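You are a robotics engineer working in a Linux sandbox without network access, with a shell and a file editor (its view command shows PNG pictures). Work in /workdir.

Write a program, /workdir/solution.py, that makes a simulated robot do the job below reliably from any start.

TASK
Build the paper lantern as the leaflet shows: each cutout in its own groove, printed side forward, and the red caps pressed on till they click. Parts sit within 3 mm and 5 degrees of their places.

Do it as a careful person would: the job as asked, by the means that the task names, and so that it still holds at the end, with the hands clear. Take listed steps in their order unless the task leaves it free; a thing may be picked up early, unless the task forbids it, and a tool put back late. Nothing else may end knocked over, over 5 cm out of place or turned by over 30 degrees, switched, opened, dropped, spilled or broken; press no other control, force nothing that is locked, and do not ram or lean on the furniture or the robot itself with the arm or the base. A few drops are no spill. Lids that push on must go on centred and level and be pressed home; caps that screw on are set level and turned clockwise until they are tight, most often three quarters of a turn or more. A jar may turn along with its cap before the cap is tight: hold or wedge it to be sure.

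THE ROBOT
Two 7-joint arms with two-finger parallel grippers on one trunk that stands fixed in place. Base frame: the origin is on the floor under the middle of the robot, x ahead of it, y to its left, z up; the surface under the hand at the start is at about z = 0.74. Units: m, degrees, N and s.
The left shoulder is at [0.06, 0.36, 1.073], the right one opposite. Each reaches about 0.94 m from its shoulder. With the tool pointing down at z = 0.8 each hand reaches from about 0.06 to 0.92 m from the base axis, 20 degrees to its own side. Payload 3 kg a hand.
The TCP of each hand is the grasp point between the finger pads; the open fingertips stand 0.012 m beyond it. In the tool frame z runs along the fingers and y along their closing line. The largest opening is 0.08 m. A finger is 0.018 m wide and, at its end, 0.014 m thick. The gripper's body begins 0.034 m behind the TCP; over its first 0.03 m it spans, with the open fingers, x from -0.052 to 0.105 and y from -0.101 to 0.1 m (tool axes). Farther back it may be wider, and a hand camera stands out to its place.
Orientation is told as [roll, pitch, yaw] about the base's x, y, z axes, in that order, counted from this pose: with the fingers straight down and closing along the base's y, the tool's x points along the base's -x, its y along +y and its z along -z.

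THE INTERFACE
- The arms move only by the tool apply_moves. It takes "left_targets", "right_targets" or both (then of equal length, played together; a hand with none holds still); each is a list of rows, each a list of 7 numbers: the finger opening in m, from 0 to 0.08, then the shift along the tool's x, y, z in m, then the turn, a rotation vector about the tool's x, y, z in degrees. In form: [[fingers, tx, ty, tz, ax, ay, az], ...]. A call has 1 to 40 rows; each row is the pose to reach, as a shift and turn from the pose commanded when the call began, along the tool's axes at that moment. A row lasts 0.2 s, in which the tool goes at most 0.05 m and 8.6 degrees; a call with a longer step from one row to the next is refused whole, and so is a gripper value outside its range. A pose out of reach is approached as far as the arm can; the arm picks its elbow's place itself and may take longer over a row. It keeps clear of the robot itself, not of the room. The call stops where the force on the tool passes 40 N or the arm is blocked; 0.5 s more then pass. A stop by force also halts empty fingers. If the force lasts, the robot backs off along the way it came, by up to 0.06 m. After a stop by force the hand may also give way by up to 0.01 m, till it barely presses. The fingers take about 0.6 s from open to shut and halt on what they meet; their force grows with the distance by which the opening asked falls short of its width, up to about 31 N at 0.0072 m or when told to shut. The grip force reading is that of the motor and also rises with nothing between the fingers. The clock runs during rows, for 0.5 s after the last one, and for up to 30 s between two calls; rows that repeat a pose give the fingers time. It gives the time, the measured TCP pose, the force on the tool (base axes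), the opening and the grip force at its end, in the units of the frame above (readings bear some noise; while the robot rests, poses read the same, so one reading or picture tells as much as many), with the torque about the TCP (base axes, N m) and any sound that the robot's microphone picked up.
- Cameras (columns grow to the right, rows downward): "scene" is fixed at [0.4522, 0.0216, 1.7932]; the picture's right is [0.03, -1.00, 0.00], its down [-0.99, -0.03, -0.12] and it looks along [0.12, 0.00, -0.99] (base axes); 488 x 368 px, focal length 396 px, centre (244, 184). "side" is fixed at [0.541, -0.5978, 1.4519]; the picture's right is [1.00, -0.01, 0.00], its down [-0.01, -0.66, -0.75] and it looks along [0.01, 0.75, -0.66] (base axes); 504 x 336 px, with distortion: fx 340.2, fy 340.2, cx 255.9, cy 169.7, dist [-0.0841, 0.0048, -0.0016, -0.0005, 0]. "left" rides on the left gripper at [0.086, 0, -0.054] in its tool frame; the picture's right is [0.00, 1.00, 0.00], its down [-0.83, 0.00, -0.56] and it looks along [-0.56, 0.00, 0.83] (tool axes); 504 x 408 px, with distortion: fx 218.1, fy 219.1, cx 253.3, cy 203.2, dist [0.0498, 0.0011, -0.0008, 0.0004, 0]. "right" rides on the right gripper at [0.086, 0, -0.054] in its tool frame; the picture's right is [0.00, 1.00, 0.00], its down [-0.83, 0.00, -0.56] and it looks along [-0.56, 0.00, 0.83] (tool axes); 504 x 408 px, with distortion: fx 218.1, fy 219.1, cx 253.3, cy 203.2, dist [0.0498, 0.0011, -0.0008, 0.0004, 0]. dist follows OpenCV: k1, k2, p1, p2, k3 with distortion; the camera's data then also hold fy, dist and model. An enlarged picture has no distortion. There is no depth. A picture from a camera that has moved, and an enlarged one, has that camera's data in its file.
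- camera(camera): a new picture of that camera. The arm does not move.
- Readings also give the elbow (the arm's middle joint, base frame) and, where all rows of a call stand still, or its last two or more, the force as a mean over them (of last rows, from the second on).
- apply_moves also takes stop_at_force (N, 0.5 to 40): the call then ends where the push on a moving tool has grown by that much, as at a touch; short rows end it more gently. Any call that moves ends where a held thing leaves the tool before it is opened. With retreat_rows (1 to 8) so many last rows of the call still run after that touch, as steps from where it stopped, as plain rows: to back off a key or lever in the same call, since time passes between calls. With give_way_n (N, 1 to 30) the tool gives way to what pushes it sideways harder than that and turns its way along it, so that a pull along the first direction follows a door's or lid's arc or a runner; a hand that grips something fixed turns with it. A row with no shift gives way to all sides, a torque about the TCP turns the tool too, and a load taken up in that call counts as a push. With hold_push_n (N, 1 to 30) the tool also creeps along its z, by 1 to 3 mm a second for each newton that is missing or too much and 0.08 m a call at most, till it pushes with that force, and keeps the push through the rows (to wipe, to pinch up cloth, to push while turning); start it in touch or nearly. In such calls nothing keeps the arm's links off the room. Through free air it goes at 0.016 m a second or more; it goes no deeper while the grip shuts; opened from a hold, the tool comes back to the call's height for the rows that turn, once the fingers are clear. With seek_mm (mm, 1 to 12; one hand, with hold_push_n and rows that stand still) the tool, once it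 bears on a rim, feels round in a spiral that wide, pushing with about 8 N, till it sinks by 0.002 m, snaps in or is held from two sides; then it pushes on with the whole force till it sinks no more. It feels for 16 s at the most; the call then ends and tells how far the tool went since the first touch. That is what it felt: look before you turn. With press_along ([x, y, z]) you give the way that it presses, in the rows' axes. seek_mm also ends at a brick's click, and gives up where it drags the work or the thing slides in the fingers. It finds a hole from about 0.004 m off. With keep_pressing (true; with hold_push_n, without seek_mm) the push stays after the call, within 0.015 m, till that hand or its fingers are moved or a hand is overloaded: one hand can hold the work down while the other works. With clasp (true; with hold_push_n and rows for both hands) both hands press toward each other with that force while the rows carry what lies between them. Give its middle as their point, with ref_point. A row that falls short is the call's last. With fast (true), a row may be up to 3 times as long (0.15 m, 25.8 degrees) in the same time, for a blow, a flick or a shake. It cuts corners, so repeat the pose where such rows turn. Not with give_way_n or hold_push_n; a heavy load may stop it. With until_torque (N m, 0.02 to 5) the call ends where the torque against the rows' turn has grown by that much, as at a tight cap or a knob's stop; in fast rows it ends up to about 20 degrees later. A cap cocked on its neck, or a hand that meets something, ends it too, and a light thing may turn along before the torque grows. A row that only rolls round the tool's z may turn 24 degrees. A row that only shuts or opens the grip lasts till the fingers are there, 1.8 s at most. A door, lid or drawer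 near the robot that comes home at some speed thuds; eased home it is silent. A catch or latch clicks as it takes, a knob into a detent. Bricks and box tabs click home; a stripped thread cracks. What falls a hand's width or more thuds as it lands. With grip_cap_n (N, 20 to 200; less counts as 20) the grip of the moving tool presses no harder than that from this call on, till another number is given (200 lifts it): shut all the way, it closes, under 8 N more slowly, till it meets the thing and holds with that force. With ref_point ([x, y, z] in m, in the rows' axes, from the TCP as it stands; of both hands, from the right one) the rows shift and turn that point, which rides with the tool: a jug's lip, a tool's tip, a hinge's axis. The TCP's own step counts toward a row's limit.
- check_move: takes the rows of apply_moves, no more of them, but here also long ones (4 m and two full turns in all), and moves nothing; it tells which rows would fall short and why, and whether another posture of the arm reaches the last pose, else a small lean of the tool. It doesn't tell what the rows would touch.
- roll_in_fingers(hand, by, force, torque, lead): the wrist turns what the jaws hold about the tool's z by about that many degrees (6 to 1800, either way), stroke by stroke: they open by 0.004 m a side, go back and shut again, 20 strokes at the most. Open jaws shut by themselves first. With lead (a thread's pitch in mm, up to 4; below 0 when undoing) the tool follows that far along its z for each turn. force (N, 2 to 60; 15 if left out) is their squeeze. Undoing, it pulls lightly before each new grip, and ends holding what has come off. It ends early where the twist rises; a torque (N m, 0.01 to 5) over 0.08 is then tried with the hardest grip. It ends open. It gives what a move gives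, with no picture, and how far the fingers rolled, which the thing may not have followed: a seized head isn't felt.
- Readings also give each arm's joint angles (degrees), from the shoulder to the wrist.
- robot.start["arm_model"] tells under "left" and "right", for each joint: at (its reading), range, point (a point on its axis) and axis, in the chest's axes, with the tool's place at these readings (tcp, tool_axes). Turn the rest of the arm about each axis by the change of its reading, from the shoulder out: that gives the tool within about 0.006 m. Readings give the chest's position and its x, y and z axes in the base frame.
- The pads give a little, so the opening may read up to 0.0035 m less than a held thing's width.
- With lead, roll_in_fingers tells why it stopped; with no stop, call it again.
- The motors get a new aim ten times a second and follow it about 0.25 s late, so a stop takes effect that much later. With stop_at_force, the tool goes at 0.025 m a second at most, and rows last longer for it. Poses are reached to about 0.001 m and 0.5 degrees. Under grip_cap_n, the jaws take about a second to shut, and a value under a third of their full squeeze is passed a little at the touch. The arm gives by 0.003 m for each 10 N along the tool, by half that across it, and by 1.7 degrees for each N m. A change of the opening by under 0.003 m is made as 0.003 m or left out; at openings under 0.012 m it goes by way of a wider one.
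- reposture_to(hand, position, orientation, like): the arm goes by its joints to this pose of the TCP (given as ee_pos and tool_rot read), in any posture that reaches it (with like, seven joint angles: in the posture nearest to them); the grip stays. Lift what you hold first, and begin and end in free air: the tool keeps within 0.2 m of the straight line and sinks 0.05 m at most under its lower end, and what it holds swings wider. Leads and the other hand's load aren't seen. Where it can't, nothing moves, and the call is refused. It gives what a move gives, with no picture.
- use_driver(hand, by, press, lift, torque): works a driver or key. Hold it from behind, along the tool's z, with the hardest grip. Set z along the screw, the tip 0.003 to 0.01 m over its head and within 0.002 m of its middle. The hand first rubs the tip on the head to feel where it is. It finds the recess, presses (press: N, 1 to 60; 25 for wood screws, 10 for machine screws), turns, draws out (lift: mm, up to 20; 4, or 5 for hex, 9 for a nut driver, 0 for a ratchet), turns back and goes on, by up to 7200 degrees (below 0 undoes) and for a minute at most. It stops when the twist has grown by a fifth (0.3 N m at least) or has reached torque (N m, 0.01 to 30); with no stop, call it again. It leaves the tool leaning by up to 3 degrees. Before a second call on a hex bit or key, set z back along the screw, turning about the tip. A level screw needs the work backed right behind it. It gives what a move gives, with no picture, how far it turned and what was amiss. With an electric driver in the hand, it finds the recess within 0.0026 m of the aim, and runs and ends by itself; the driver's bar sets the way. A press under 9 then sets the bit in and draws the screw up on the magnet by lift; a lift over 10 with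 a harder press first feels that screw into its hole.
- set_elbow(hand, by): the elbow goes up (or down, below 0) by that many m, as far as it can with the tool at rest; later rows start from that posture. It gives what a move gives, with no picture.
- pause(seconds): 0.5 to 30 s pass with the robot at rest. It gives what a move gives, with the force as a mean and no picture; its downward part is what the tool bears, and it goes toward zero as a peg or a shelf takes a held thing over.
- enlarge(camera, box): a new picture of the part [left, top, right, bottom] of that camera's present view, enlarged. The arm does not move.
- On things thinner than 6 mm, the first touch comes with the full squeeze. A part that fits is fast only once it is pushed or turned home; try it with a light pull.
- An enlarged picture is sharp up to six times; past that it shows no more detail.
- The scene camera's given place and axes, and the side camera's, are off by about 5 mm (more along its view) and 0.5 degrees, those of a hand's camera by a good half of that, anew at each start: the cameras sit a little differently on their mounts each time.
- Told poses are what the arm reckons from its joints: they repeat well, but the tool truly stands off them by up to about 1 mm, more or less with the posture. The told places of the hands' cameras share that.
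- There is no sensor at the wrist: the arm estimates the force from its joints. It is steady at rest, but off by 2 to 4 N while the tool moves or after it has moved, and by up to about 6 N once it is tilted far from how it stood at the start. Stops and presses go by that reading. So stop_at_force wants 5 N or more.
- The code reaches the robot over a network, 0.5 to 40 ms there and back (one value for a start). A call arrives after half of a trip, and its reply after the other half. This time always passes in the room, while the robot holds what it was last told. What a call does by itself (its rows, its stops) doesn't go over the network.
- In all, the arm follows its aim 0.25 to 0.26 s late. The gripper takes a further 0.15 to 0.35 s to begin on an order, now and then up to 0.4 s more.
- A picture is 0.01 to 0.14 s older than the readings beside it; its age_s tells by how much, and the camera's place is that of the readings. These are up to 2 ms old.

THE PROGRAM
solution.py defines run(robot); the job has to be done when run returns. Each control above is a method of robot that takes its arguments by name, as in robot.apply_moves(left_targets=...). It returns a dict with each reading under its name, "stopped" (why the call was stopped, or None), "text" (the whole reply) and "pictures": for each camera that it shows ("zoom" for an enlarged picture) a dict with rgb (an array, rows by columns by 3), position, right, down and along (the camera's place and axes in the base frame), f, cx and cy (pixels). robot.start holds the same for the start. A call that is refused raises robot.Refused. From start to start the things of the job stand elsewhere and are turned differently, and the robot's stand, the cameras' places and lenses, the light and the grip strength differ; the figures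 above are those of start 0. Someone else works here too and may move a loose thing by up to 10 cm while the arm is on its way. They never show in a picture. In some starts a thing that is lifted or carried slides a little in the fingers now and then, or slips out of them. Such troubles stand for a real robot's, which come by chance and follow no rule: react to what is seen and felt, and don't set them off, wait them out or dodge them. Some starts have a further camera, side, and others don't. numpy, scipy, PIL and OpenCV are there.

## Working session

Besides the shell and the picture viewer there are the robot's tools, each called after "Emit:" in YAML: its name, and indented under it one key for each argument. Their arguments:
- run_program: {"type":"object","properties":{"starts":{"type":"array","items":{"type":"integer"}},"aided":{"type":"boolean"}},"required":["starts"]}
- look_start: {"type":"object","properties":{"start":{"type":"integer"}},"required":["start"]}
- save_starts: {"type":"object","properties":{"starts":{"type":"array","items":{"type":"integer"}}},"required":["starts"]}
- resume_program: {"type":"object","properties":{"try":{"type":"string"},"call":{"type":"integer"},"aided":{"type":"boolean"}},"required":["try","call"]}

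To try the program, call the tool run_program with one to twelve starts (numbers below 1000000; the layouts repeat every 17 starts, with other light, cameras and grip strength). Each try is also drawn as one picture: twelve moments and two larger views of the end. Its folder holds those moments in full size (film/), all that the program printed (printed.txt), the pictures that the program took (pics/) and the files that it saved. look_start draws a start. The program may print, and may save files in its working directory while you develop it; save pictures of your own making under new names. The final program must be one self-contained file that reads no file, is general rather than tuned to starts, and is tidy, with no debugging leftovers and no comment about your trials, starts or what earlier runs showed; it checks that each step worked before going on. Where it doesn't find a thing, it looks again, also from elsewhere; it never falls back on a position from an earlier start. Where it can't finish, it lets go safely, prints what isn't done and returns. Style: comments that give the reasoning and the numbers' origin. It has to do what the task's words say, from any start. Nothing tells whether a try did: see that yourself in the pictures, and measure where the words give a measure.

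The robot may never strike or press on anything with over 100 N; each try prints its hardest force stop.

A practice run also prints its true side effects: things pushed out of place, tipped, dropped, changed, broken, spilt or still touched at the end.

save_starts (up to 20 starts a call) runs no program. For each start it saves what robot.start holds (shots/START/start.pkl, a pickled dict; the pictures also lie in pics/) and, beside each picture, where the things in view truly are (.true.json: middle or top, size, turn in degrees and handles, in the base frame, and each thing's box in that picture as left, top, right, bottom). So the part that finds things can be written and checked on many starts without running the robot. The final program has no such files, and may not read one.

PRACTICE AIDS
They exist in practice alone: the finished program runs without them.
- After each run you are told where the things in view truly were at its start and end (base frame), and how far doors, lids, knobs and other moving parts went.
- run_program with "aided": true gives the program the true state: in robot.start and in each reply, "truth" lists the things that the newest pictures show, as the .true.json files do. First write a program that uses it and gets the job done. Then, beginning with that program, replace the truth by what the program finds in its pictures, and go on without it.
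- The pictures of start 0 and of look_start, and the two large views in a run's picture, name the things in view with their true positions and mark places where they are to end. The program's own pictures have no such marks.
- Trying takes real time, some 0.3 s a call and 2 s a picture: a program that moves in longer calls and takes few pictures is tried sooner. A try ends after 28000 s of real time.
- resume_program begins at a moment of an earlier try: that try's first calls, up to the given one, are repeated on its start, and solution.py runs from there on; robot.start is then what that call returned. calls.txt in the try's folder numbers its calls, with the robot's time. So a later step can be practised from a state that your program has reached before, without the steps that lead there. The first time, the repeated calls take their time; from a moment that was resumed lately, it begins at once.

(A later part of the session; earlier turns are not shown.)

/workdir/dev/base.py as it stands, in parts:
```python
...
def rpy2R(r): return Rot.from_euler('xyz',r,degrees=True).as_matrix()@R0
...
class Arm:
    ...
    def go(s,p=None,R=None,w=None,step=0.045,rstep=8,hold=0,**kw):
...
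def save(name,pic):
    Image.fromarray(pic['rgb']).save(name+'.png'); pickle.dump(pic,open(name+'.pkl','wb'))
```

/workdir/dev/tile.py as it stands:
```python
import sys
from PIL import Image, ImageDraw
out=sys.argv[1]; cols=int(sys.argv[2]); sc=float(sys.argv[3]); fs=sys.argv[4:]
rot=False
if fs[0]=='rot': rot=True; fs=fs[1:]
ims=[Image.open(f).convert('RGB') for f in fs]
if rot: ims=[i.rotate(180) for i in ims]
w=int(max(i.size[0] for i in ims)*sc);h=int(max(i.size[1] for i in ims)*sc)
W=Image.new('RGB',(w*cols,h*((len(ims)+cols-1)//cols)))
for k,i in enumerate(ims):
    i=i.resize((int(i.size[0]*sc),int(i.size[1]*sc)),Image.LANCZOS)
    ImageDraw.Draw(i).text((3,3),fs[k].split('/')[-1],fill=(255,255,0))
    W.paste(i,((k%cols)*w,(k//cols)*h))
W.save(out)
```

View /workdir/v/a.png

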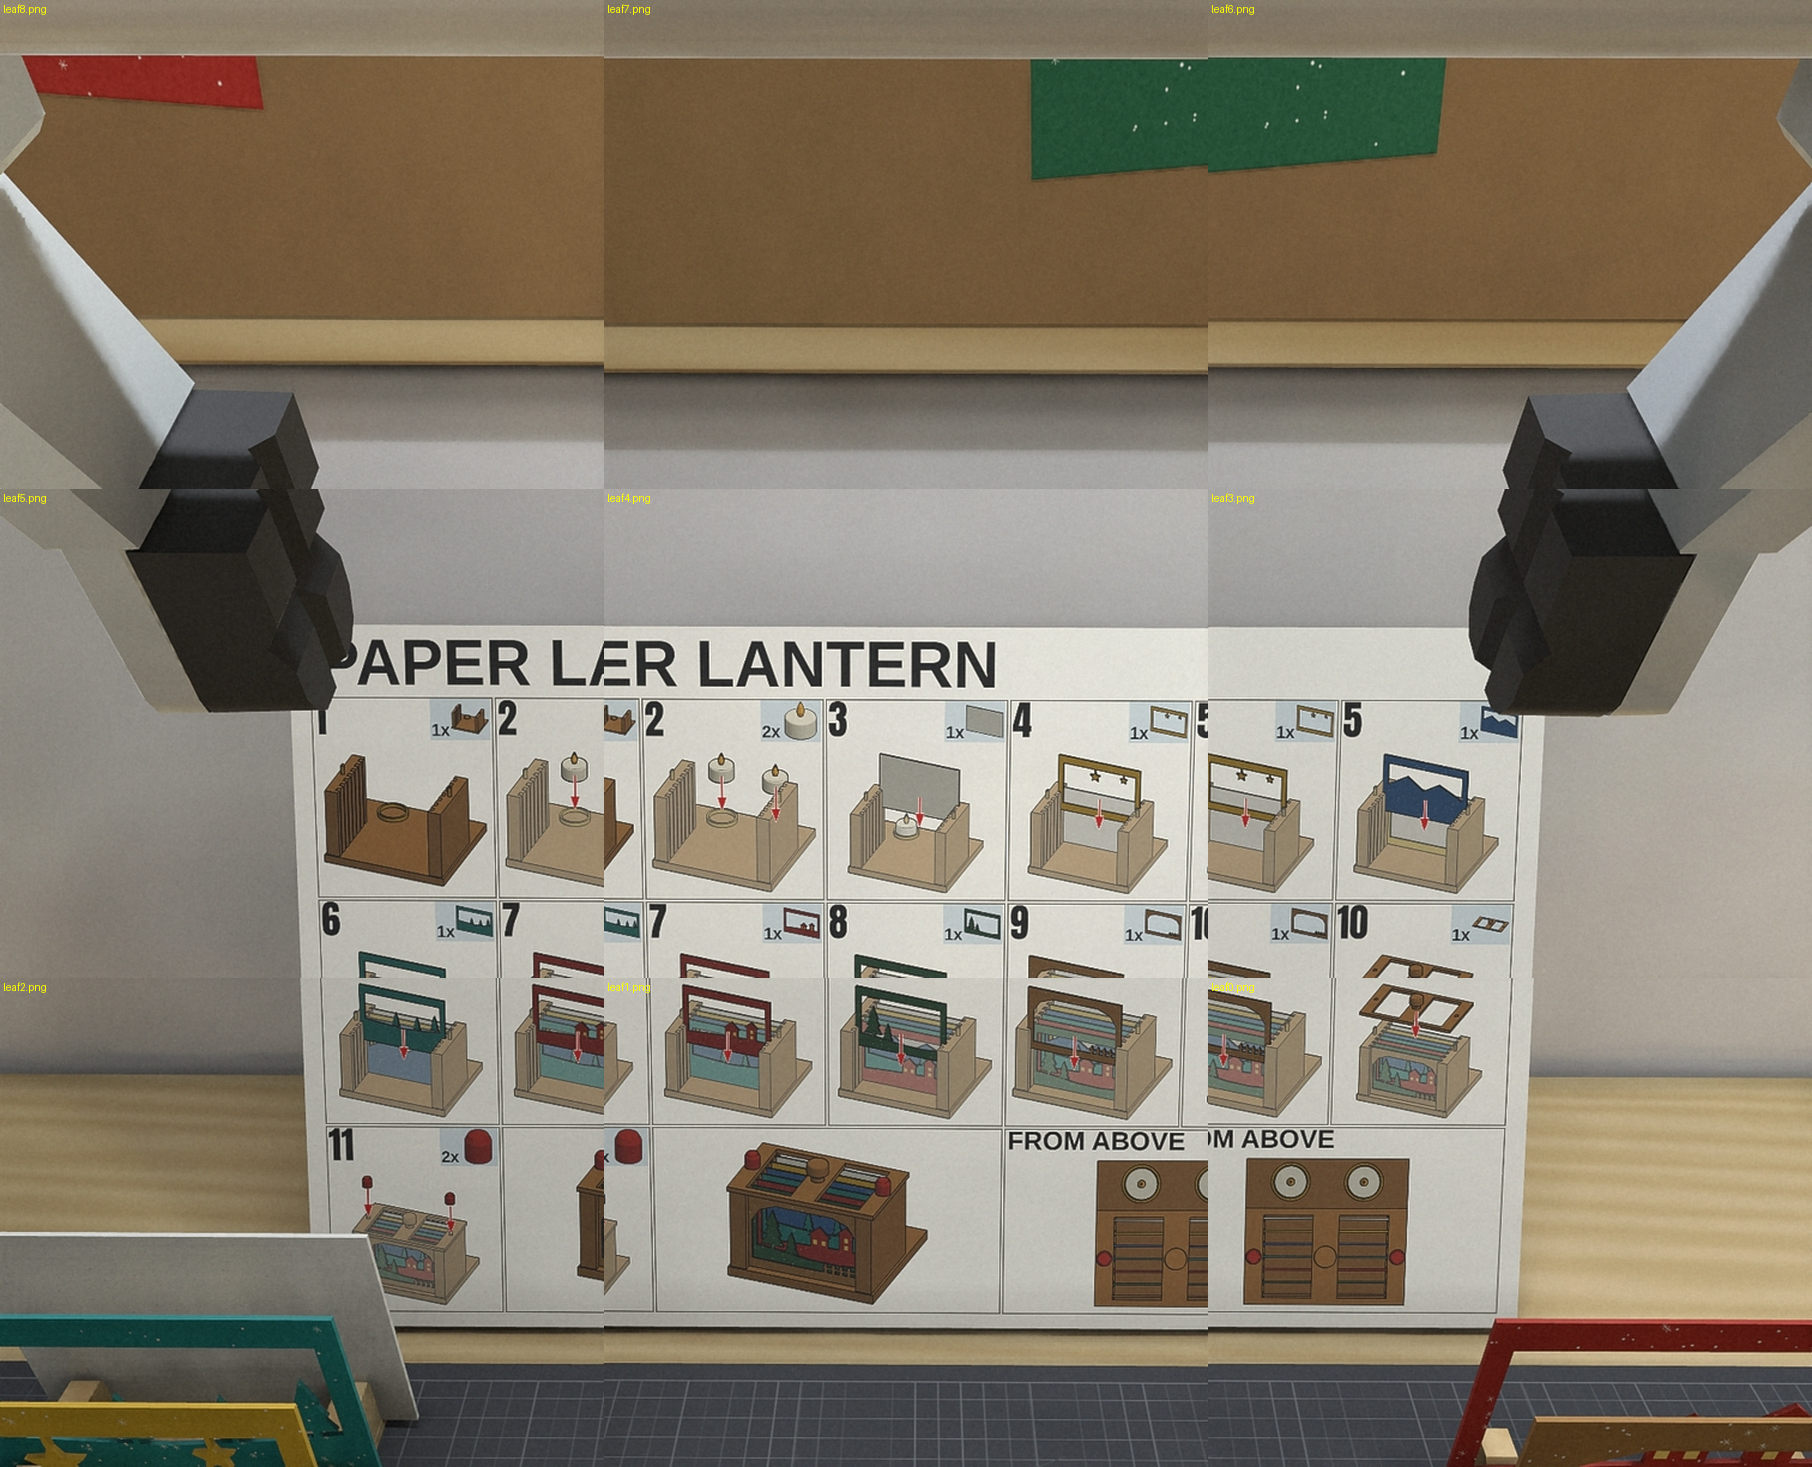

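View /workdir/v/b.png

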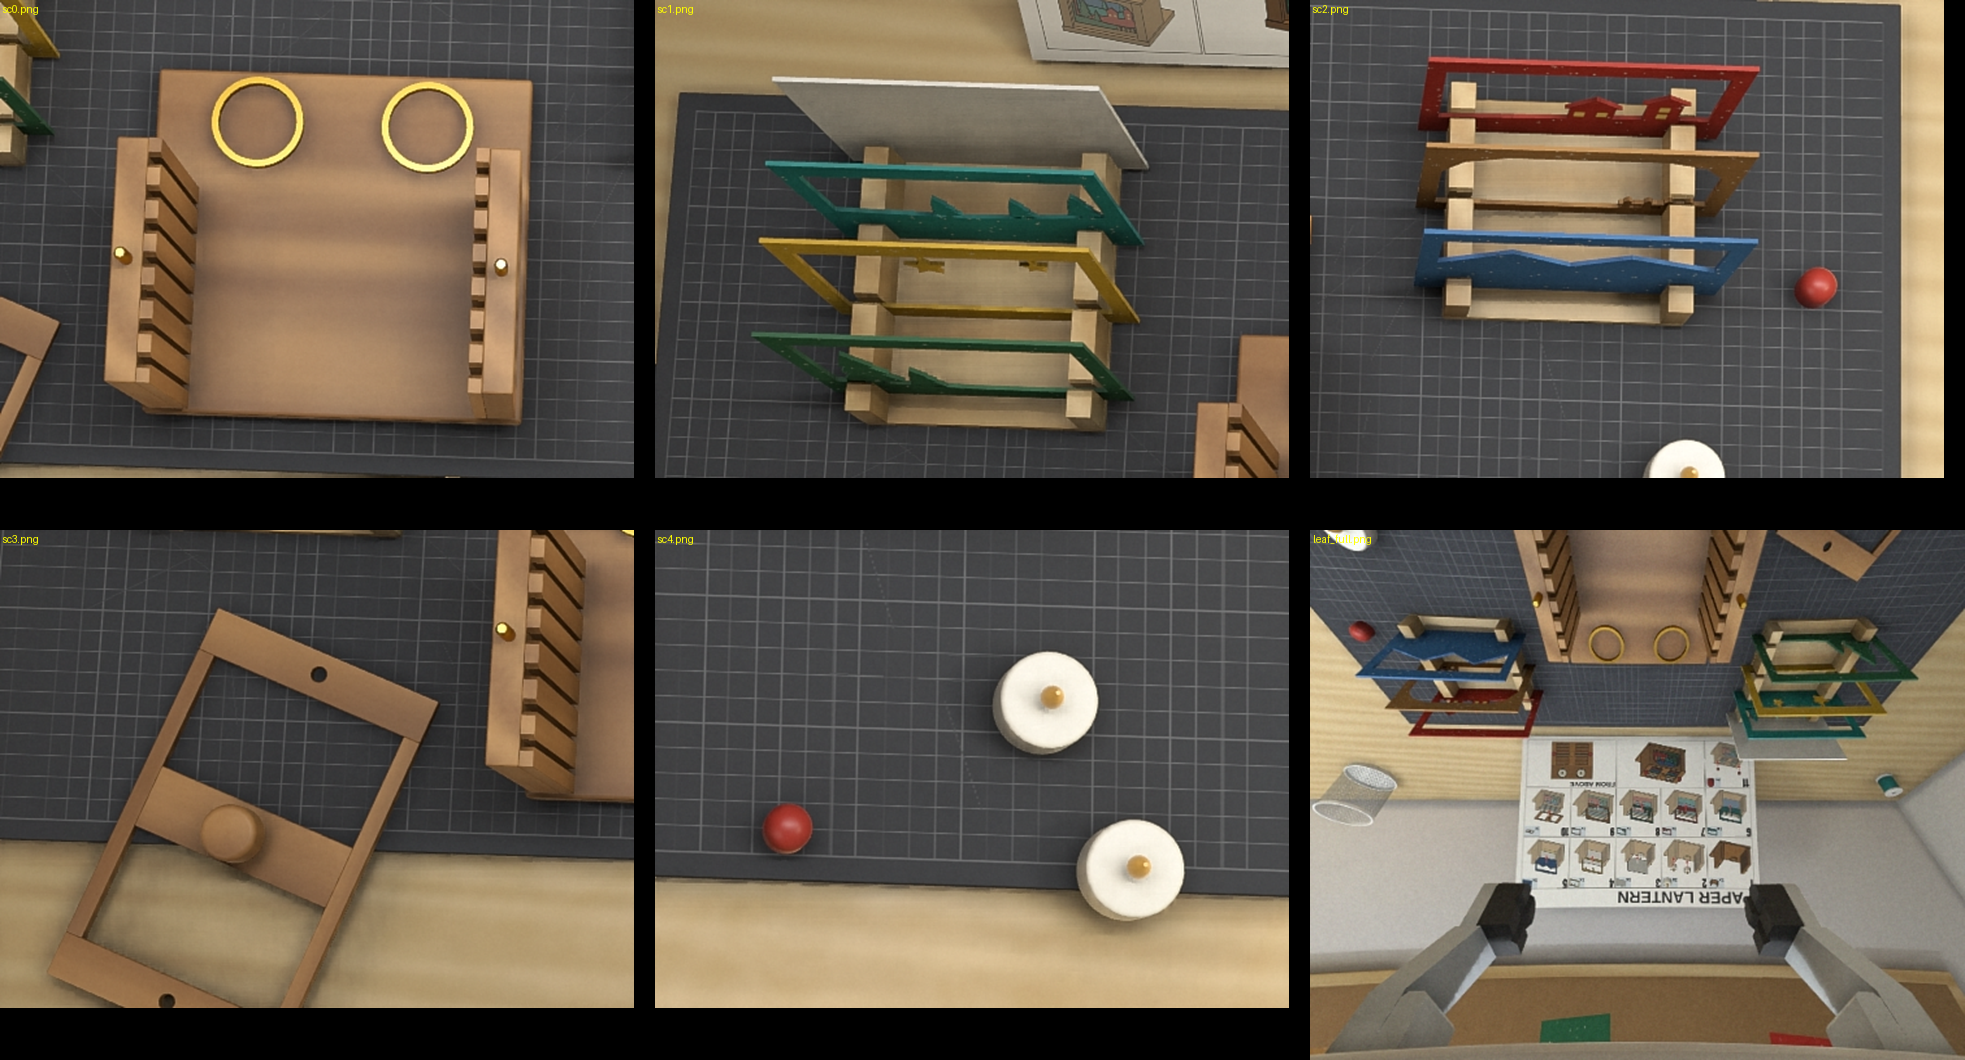

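```bash
cd /workdir; cat dev/base.py > solution.py; cat >> solution.py <<'E'
def proj(pic,P):
    d=np.array(P)-pic['position']; z=d@pic['along']
    return pic['cx']+pic['f']*(d@pic['right'])/z, pic['cy']+pic['f']*(d@pic['down'])/z
def zoom(robot,h,P,half,name,full=None):
    full=full or robot.camera(camera=h)['pictures'][h]
    u,v=proj(full,P); hv=half*408/504
    u=np.clip(u,half,504-half); v=np.clip(v,hv,408-hv)
    o=robot.enlarge(camera=h,box=[int(u-half),int(v-hv),int(u+half),int(v+hv)]); save(name,o['pictures']['zoom']); return full
def run(robot):
    L=Arm(robot,'left'); Rr=Arm(robot,'right')
    o=Rr.go([0.45,-0.40,1.1])
    # frame from above, camera vertical
    o=L.go([0.64,0.12,1.0],rpy2R([0,34,0]),hold=2); print(o['text'])
    f=robot.camera(camera='left')['pictures']['left']; save('top',f)
    zoom(robot,'left',[0.62,0.12,0.86],140,'top_z',f)
    for i,P in enumerate([[0.585,0.2,0.868],[0.64,0.2,0.868],[0.585,0.04,0.868],[0.64,0.04,0.868]]):
        zoom(robot,'left',P,45,f'top{i}',f)
    # above the wall
    o=L.go([0.60,0.195,0.93],rpy2R([0,34,0]),hold=2)
    f=robot.camera(camera='left')['pictures']['left']; save('wall',f)
    zoom(robot,'left',[0.61,0.195,0.868],120,'wall_z',f)
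    zoom(robot,'left',[0.58,0.195,0.868],45,'wall_z2',f)
    # looking at the wall from inside
    o=L.go([0.61,0.14,0.95],rpy2R([0,0,0]),hold=2)
    o=L.go([0.61,0.14,0.93],rpy2R([0,0,90]),hold=2);print(o['text'])
    f=robot.camera(camera='left')['pictures']['left']; save('in',f)
    zoom(robot,'left',[0.61,0.195,0.84],110,'in_z',f)
    zoom(robot,'left',[0.61,0.195,0.868],42,'in_z2',f)
    zoom(robot,'left',[0.61,0.195,0.76],42,'in_z3',f)
    o=L.go([0.55,0.12,1.0],rpy2R([0,0,0]),hold=2)
    o=L.go([0.50,0.12,0.86],rpy2R([0,-25,0]),hold=2);print(o['text'])
    f=robot.camera(camera='left')['pictures']['left']; save('front',f)
    zoom(robot,'left',[0.6,0.19,0.83],90,'front_z',f)
    zoom(robot,'left',[0.53,0.34,0.76],90,'roof_side',f)
    o=L.go([0.50,0.2,1.0],rpy2R([0,0,0]),hold=2)
    o=L.go([0.53,0.344,0.9],rpy2R([0,34,0]),hold=2)
    f=robot.camera(camera='left')['pictures']['left']; save('roof',f)
    zoom(robot,'left',[0.534,0.344,0.76],140,'roof_z',f)
    o=L.go([0.60,0.34,0.95],rpy2R([0,-10,0]),hold=2)
    f=robot.camera(camera='left')['pictures']['left']; save('standL',f)
    zoom(robot,'left',[0.74,0.34,0.81],90,'standL_z',f)
    o=Rr.go([0.50,-0.12,0.85],rpy2R([0,-15,0]),hold=2)
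    f=robot.camera(camera='right')['pictures']['right']; save('small',f)
    zoom(robot,'right',[0.549,-0.063,0.758],42,'cap_z',f)
    zoom(robot,'right',[0.6,-0.16,0.767],42,'tea_z',f)
    zoom(robot,'right',[0.72,-0.1,0.8],80,'standR_z',f)
    o=Rr.go(w=0.0,hold=5); print(o['text'])
    f=robot.camera(camera='right')['pictures']['right']; save('shut',f)
    zoom(robot,'right',Rr.p,60,'shut_z',f)
    print(o['truth'])
E
```

```text
(no output)
```

Emit:
run_program:
  starts: [0]
  aided: true

```text
start 0: the program ran to its end; ended at 31 s after 38 calls; force stops 0; side effects: none; picture: runs/003_start0/film.png
truly, at the start (base frame, m): lantern frame middle [0.642, 0.12, 0.815], turned -90.0 degrees; gate cutout middle [0.735, -0.1, 0.806], turned -90.0 degrees; fir cutout middle [0.695, 0.34, 0.806], turned -90.0 degrees; village cutout middle [0.775, -0.1, 0.806], turned -90.0 degrees; forest cutout middle [0.775, 0.34, 0.806], turned -90.0 degrees; mountain cutout middle [0.695, -0.1, 0.806], turned -90.0 degrees; star cutout middle [0.737, 0.34, 0.806], turned -90.0 degrees; diffuser sheet middle [0.815, 0.34, 0.806], turned -90.0 degrees; roof frame middle [0.534, 0.344, 0.763], turned 159.0 degrees; battery tealight middle [0.537, -0.193, 0.767], turned -117.0 degrees; battery tealight middle [0.6, -0.16, 0.767], turned 60.0 degrees; pin cap middle [0.549, -0.063, 0.758], turned -24.0 degrees; pin cap middle [0.699, -0.225, 0.758], turned 92.0 degrees; card stand middle [0.735, -0.1, 0.764], turned -90.0 degrees; project board middle [0.69, 0.12, 0.744], turned -90.0 degrees; card stand middle [0.755, 0.34, 0.764], turned -90.0 degrees
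truly, at the end (base frame, m): lantern frame middle [0.642, 0.12, 0.815], turned -90.0 degrees; gate cutout middle [0.735, -0.1, 0.806], turned -90.0 degrees; fir cutout middle [0.695, 0.34, 0.806], turned -90.0 degrees; village cutout middle [0.775, -0.1, 0.806], turned -90.0 degrees; forest cutout middle [0.775, 0.34, 0.806], turned -90.0 degrees; mountain cutout middle [0.695, -0.1, 0.806], turned -90.0 degrees; star cutout middle [0.737, 0.34, 0.806], turned -90.0 degrees; diffuser sheet middle [0.815, 0.34, 0.806], turned -90.0 degrees; roof frame middle [0.534, 0.344, 0.763], turned 159.0 degrees; battery tealight middle [0.537, -0.193, 0.767], turned -117.0 degrees; battery tealight middle [0.6, -0.16, 0.767], turned 60.0 degrees; pin cap middle [0.549, -0.063, 0.758], turned -24.0 degrees; pin cap middle [0.699, -0.225, 0.758], turned 92.0 degrees; card stand middle [0.755, 0.34, 0.764], turned -90.0 degrees; card stand middle [0.735, -0.1, 0.764], turned -90.0 degrees; project board middle [0.69, 0.12, 0.744], turned -90.0 degrees
.6]
right_elbow: [0.208, -0.3082, 1.3589]
right joints allow a turn about the tool's z of: [130.0, -290.0]
chest position: [-0.0, 0.0001, 1.0728]
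chest axes: [[1.0, 0.0, 0.0], [0.0, 1.0, 0.0], [0.0, 0.0, 1.0]]
[{'name': 'lantern frame', 'centre': [0.642, 0.12, 0.815], 'size': [0.186, 0.172, 0.134], 'yaw': -90.0, 'tilt': 0, 'foot_top_z': [0.748, 0.882]}, {'name': 'gate cutout', 'centre': [0.735, -0.1, 0.806], 'size': [0.15, 0.002, 0.104], 'yaw': -90.0, 'tilt': 0, 'foot_top_z': [0.754, 0.858]}, {'name': 'fir cutout', 'centre': [0.695, 0.34, 0.806], 'size': [0.15, 0.002, 0.104], 'yaw': -90.0, 'tilt': 0, 'foot_top_z': [0.754, 0.858]}, {'name': 'village cutout', 'centre': [0.775, -0.1, 0.806], 'size': [0.15, 0.002, 0.104], 'yaw': -90.0, 'tilt': 0, 'foot_top_z': [0.754, 0.858]}, {'name': 'forest cutout', 'centre': [0.775, 0.34, 0.806], 'size': [0.15, 0.002, 0.104], 'yaw': -90.0, 'tilt': 0, 'foot_top_z': [0.754, 0.858]}, {'name': 'mountain cutout', 'centre': [0.695, -0.1, 0.806], 'size': [0.15, 0.002, 0.104], 'yaw': -90.0, 'tilt': 0, 'foot_top_z': [0.754, 0.858]}, {'name': 'star cutout', 'centre': [0.737, 0.34, 0.806], 'size': [0.15, 0.002, 0.104], 'yaw': -90.0, 'tilt': 2, 'foot_top_z': [0.754, 0.858]}, {'name': 'diffuser sheet', 'centre': [0.815, 0.34, 0.806], 'size': [0.15, 0.002, 0.104], 'yaw': -90.0, 'tilt': 0, 'foot_top_z': [0.754, 0.858]}, {'name': 'roof frame', 'centre': [0.534, 0.344, 0.763], 'size': [0.186, 0.114, 0.03], 'yaw': 159.0, 'tilt': 0, 'foot_top_z': [0.748, 0.778]}, {'name': 'battery tealight', 'centre': [0.537, -0.193, 0.767], 'size': [0.037, 0.037, 0.039], 'yaw': -117.0, 'tilt': 0, 'foot_top_z': [0.748, 0.787]}, {'name': 'battery tealight', 'centre': [0.6, -0.16, 0.767], 'size': [0.037, 0.037, 0.039], 'yaw': 60.0, 'tilt': 0, 'foot_top_z': [0.748, 0.787]}, {'name': 'pin cap', 'centre': [0.549, -0.063, 0.758], 'size': [0.018, 0.018, 0.02], 'yaw': -24.0, 'tilt': 0, 'foot_top_z': [0.748, 0.768]}, {'name':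 'pin cap', 'centre': [0.699, -0.225, 0.758], 'size': [0.018, 0.018, 0.02], 'yaw': 92.0, 'tilt': 0, 'foot_top_z': [0.748, 0.768]}, {'name': 'card stand', 'centre': [0.755, 0.34, 0.764], 'size': [0.12, 0.152, 0.032], 'yaw': -90.0, 'tilt': 0, 'foot_top_z': [0.748, 0.78]}, {'name': 'card stand', 'centre': [0.735, -0.1, 0.764], 'size': [0.12, 0.112, 0.032], 'yaw': -90.0, 'tilt': 0, 'foot_top_z': [0.748, 0.78]}, {'name': 'project board', 'centre': [0.69, 0.12, 0.744], 'size': [0.78, 0.32, 0.008], 'yaw': -90.0, 'tilt': 0, 'foot_top_z': [0.74, 0.748]}]
```

```bash
cd /workdir/runs/003_start0; python3 ../../dev/tile.py ../../v/a.png 3 1.25 top_z.png top0.png top1.png wall_z.png wall_z2.png in_z.png in_z2.png in_z3.png front_z.png;  python3 ../../dev/tile.py ../../v/b.png 3 1.25 roof_side.png roof_z.png standL_z.png cap_z.png tea_z.png standR_z.png shut.png shut_z.png top.png; grep -E "left_ee_pos|left_tool_rot|left_joint|right_width|right_grasp" printed.txt
```

```text
left_ee_pos: [0.6396, 0.1202, 0.9995]
left_tool_rot: [0.1, 34.0, 0.1]
left_joint angles: [12.3, 41.6, 9.9, 66.6, 5.5, 104.1, 21.5]
right_width: 0.08
right_grasp_force: 0.0
left_ee_pos: [0.6101, 0.1404, 0.93]
left_tool_rot: [-0.1, 0.1, 90.1]
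left_joint angles: [24.8, 17.5, -3.1, 117.4, 1.4, 45.0, 110.9]
right_width: 0.08
right_grasp_force: 0.0
left_ee_pos: [0.5, 0.1198, 0.8599]
left_tool_rot: [0.1, -25.1, 0.0]
left_joint angles: [43.2, 13.7, -20.3, 142.2, -69.8, 5.9, 93.0]
right_width: 0.08
right_grasp_force: 0.0
left_ee_pos: [0.5996, 0.34, 0.9499]
left_tool_rot: [0.2, -10.1, 0.1]
left_joint angles: [15.0, 4.9, -12.7, 135.5, 0.9, 29.6, 1.8]
right_width: 0.0
right_grasp_force: 22.8
```

View /workdir/v/a.png

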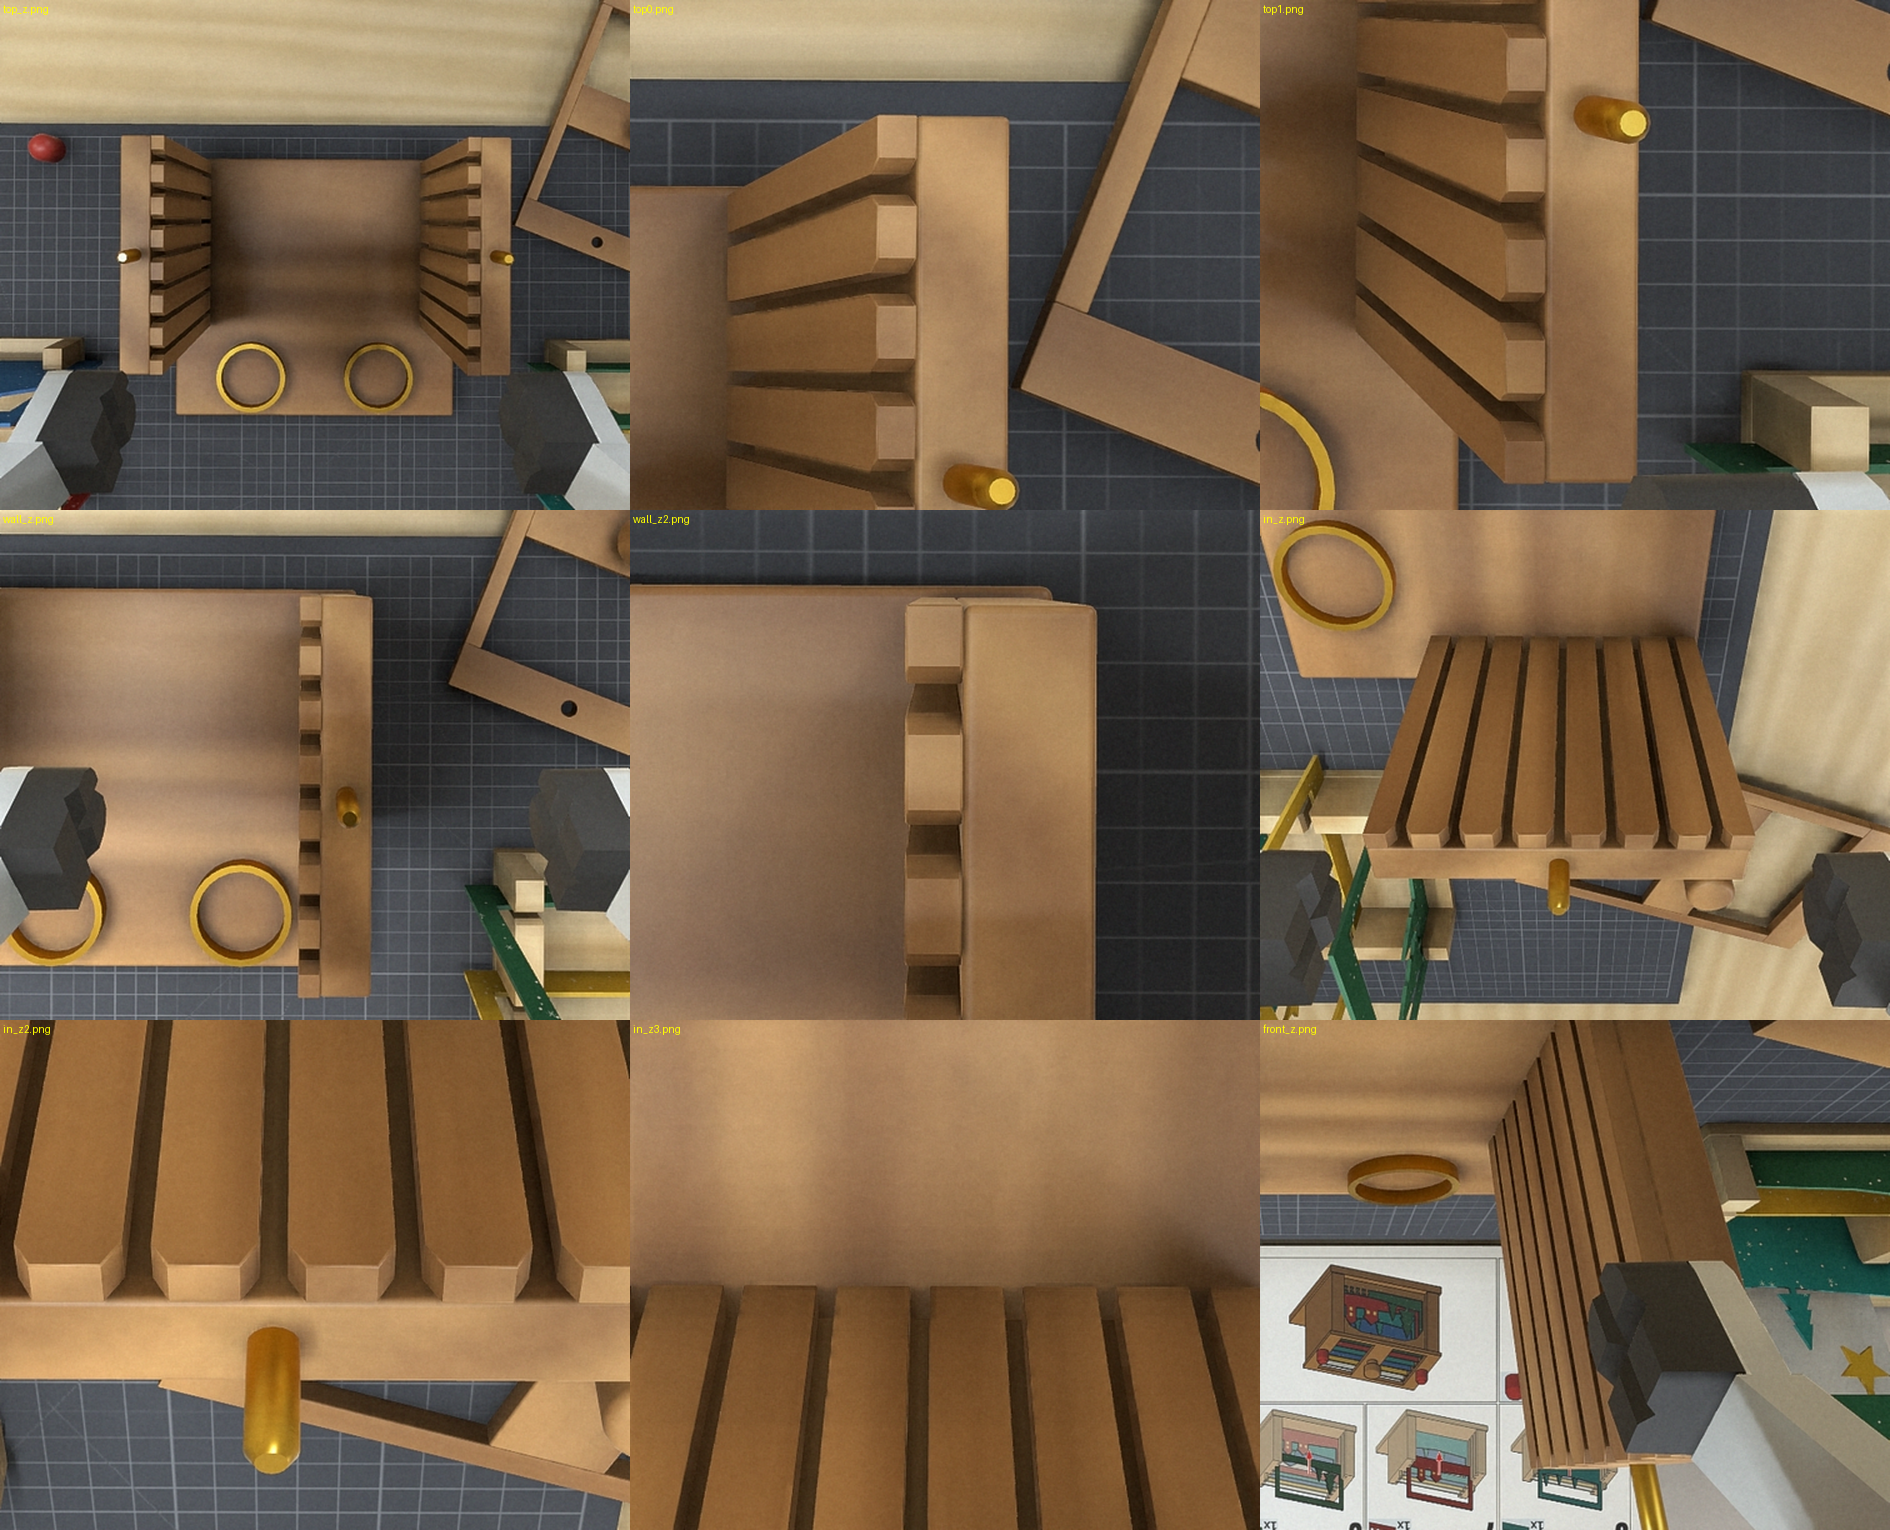

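View /workdir/v/b.png

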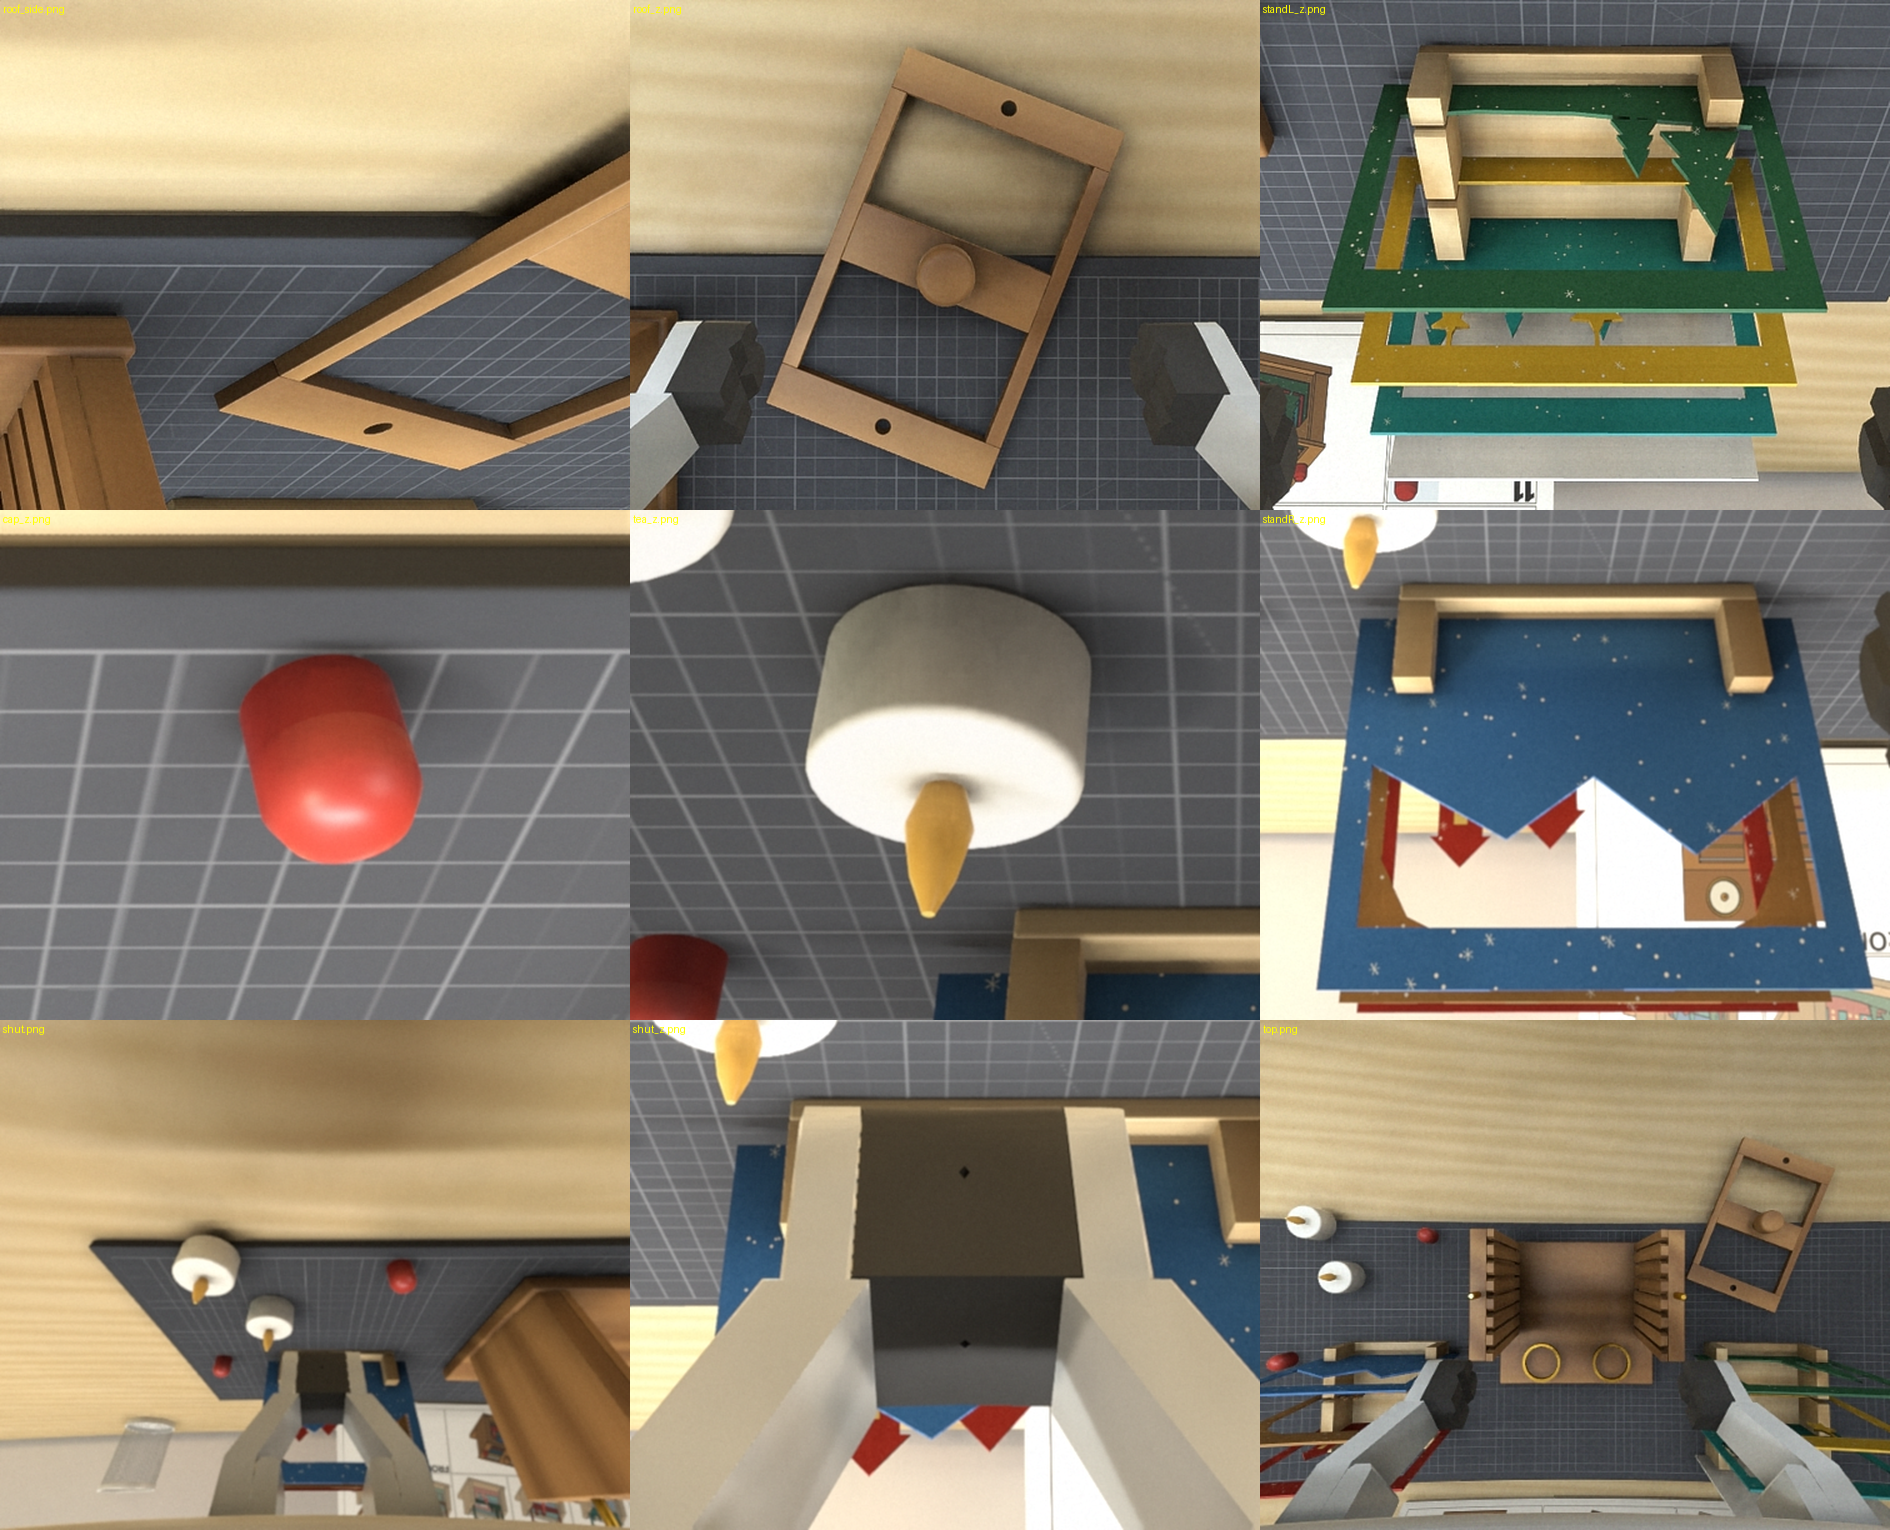

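```bash
cd /workdir; cat >> dev/base.py <<'E'
def proj(pic,P):
    d=np.array(P)-pic['position']; z=d@pic['along']
    return pic['cx']+pic['f']*(d@pic['right'])/z, pic['cy']+pic['f']*(d@pic['down'])/z
def zoom(robot,h,P,half,name,full=None):
    full=full or robot.camera(camera=h)['pictures'][h]
    u,v=proj(full,P); hv=half*408/504
    u=np.clip(u,half,504-half); v=np.clip(v,hv,408-hv)
    o=robot.enlarge(camera=h,box=[int(u-half),int(v-hv),int(u+half),int(v+hv)]); save(name,o['pictures']['zoom']); return full
E
cat dev/base.py > solution.py; cat >> solution.py <<'E'
def run(robot):
    L=Arm(robot,'left'); Rr=Arm(robot,'right')
    o=L.go([0.55,0.22,1.12],rpy2R([0,0,0]))
    o=Rr.go([0.55,-0.2,1.15],rpy2R([0,0,90]))
    o=Rr.go([0.55,-0.1,1.19],rpy2R([0,-56,90]),hold=2); print(o['text'])
    for i,yaw in enumerate([0,90,-90,180]):
        if yaw==-90: L.go(R=rpy2R([0,0,0]))
        if yaw==180: L.go(R=rpy2R([0,0,0])); L.go(R=rpy2R([0,0,90]))
        o=L.go(R=rpy2R([0,0,yaw]),hold=3); print(o['text'])
        pickle.dump({k:v for k,v in o.items() if k!='pictures'},open(f'hand{i}_o.pkl','wb'))
        zoom(robot,'right',[0.55,0.22,1.2],110,f'hand{i}')
    L.go(R=rpy2R([0,0,90]),w=0.016,hold=3)
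    zoom(robot,'right',[0.55,0.22,1.14],42,f'hand4')
    L.go(R=rpy2R([0,0,0]),hold=3)
    zoom(robot,'right',[0.55,0.22,1.14],42,f'hand5')
    Rr.go([0.5,-0.3,1.1],rpy2R([0,0,45]))
    L.go([0.7,0.3,1.0],rpy2R([0,0,90]))
    for x in (0.84,0.85,0.86,0.865,0.87,0.88):
      for z in (0.86,0.9,0.97):
        d=L.R.T@(np.array([x,0.29,z])-L.p)
        o=robot.check_move(left_targets=[[0.016,*d,0,0,0]]); print(x,z,o['text'],list(o))
E
```

```text
(no output)
```

Emit:
run_program:
  starts: [0]

```text
start 0: the program ran to its end; ended at 41 s after 44 calls; force stops 0; side effects: none; picture: runs/004_start0/film.png
truly, at the start (base frame, m): lantern frame middle [0.642, 0.12, 0.815], turned -90.0 degrees; gate cutout middle [0.735, -0.1, 0.806], turned -90.0 degrees; fir cutout middle [0.695, 0.34, 0.806], turned -90.0 degrees; village cutout middle [0.775, -0.1, 0.806], turned -90.0 degrees; forest cutout middle [0.775, 0.34, 0.806], turned -90.0 degrees; mountain cutout middle [0.695, -0.1, 0.806], turned -90.0 degrees; star cutout middle [0.737, 0.34, 0.806], turned -90.0 degrees; diffuser sheet middle [0.815, 0.34, 0.806], turned -90.0 degrees; roof frame middle [0.534, 0.344, 0.763], turned 159.0 degrees; battery tealight middle [0.537, -0.193, 0.767], turned -117.0 degrees; battery tealight middle [0.6, -0.16, 0.767], turned 60.0 degrees; pin cap middle [0.549, -0.063, 0.758], turned -24.0 degrees; pin cap middle [0.699, -0.225, 0.758], turned 92.0 degrees; card stand middle [0.735, -0.1, 0.764], turned -90.0 degrees; project board middle [0.69, 0.12, 0.744], turned -90.0 degrees; card stand middle [0.755, 0.34, 0.764], turned -90.0 degrees
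truly, at the end (base frame, m): lantern frame middle [0.642, 0.12, 0.815], turned -90.0 degrees; gate cutout middle [0.735, -0.1, 0.806], turned -90.0 degrees; fir cutout middle [0.695, 0.34, 0.806], turned -90.0 degrees; village cutout middle [0.775, -0.1, 0.806], turned -90.0 degrees; forest cutout middle [0.775, 0.34, 0.806], turned -90.0 degrees; mountain cutout middle [0.695, -0.1, 0.806], turned -90.0 degrees; star cutout middle [0.737, 0.34, 0.806], turned -90.0 degrees; diffuser sheet middle [0.815, 0.34, 0.806], turned -90.0 degrees; roof frame middle [0.534, 0.344, 0.763], turned 159.0 degrees; battery tealight middle [0.537, -0.193, 0.767], turned -117.0 degrees; battery tealight middle [0.6, -0.16, 0.767], turned 60.0 degrees; pin cap middle [0.549, -0.063, 0.758], turned -24.0 degrees; pin cap middle [0.699, -0.225, 0.758], turned 92.0 degrees; card stand middle [0.755, 0.34, 0.764], turned -90.0 degrees; project board middle [0.69, 0.12, 0.744], turned -90.0 degrees; leaflet middle [0.97, 0.12, 0.873], turned -90.0 degrees
aches the last pose from here; it does with the tool turned by [-13.0, -27.0, 0.0] degrees about the base axes) ['stopped', 'text', 'left hand would fall short', 'pictures']
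0.865 0.9 left hand would fall short: row 1 (row 1: the arm is stretched; short by 0.032 m and 0.0 degrees; no clear posture reaches the last pose from here; it does with the tool turned by [-13.0, -27.0, 0.0] degrees about the base axes) ['stopped', 'text', 'left hand would fall short', 'pictures']
0.865 0.97 left hand would fall short: row 1 (row 1: the arm is stretched; short by 0.035 m and 0.0 degrees; no clear posture reaches the last pose from here; it does with the tool turned by [-13.0, -27.0, 0.0] degrees about the base axes) ['stopped', 'text', 'left hand would fall short', 'pictures']
0.87 0.86 left hand would fall short: row 1 (row 1: the arm is stretched; short by 0.039 m and 0.0 degrees; no clear posture reaches the last pose from here; it does with the tool turned by [-13.0, -27.0, 0.0] degrees about the base axes) ['stopped', 'text', 'left hand would fall short', 'pictures']
0.87 0.9 left hand would fall short: row 1 (row 1: the arm is stretched; short by 0.038 m and 0.0 degrees; no clear posture reaches the last pose from here; it does with the tool turned by [-13.0, -27.0, 0.0] degrees about the base axes) ['stopped', 'text', 'left hand would fall short', 'pictures']
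0.87 0.97 left hand would fall short: row 1 (row 1: the arm is stretched; short by 0.041 m and 0.0 degrees; no clear posture reaches the last pose from here; it does with the tool turned by [-13.0, -27.0, 0.0] degrees about the base axes) ['stopped', 'text', 'left hand would fall short', 'pictures']
0.88 0.86 left hand would fall short: row 1 (row 1: the arm is stretched; short by 0.052 m and 0.0 degrees; no clear posture reaches the last pose from here) ['stopped', 'text', 'left hand would fall short', 'pictures']
0.88 0.9 left hand would fall short: row 1 (row 1: the arm is stretched; short by 0.049 m and 0.0 degrees; no clear posture reaches the last pose from here; it does with the tool turned by [-13.0, -27.0, 0.0] degrees about the base axes) ['stopped', 'text', 'left hand would fall short', 'pictures']
0.88 0.97 left hand would fall short: row 1 (row 1: the arm is stretched; short by 0.051 m and 0.0 degrees; no clear posture reaches the last pose from here; it does with the tool turned by [-13.0, -27.0, 0.0] degrees about the base axes) ['stopped', 'text', 'left hand would fall short', 'pictures']
```

```bash
cd /workdir/runs/004_start0; python3 ../../dev/tile.py ../../v/a.png 3 1.25 hand{0,1,2,3,4,5}.png; grep -E "^0.8[45]" printed.txt | cut -c1-150; grep -E "^(left|right)_(ee|tool|joint)" printed.txt | head -18
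```

```text
0.84 0.86 every row is in reach ['stopped', 'text', 'every row is in reach', 'pictures']
0.84 0.9 every row is in reach ['stopped', 'text', 'every row is in reach', 'pictures']
0.84 0.97 left hand would fall short: row 1 (row 1: the arm is stretched; short by 0.009 m and 0.0 degrees; no clear posture reaches the last pose fro
0.85 0.86 left hand would fall short: row 1 (row 1: the arm is stretched; short by 0.014 m and 0.0 degrees; no clear posture reaches the last pose fro
0.85 0.9 left hand would fall short: row 1 (row 1: the arm is stretched; short by 0.013 m and 0.0 degrees; no clear posture reaches the last pose from
0.85 0.97 left hand would fall short: row 1 (row 1: the arm is stretched; short by 0.019 m and 0.0 degrees; no clear posture reaches the last pose fro
left_ee_pos: [0.5495, 0.22, 1.1195]
left_tool_rot: [0.0, -0.1, 0.0]
left_joint angles: [7.8, -8.6, 7.7, 121.1, 1.2, 67.4, 15.0]
right_ee_pos: [0.5501, -0.1001, 1.19]
right_tool_rot: [0.0, -55.9, 90.0]
right_joint angles: [20.5, -9.3, -6.2, 122.5, 60.6, 65.4, -102.4]
left_ee_pos: [0.5495, 0.22, 1.1195]
left_tool_rot: [0.0, -0.1, 0.0]
left_joint angles: [7.8, -8.6, 7.7, 121.1, 1.2, 67.4, 15.0]
right_ee_pos: [0.55, -0.1001, 1.1901]
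right_tool_rot: [0.0, -55.8, 90.0]
right_joint angles: [20.5, -9.3, -6.2, 122.5, 60.5, 65.4, -102.4]
left_ee_pos: [0.5495, 0.2199, 1.1197]
left_tool_rot: [0.0, 0.0, 90.1]
left_joint angles: [2.1, -8.7, 13.2, 121.0, 2.2, 67.5, 104.4]
right_ee_pos: [0.55, -0.1002, 1.1901]
right_tool_rot: [0.0, -55.8, 90.0]
right_joint angles: [20.5, -9.3, -6.2, 122.5, 60.5, 65.4, -102.4]
```

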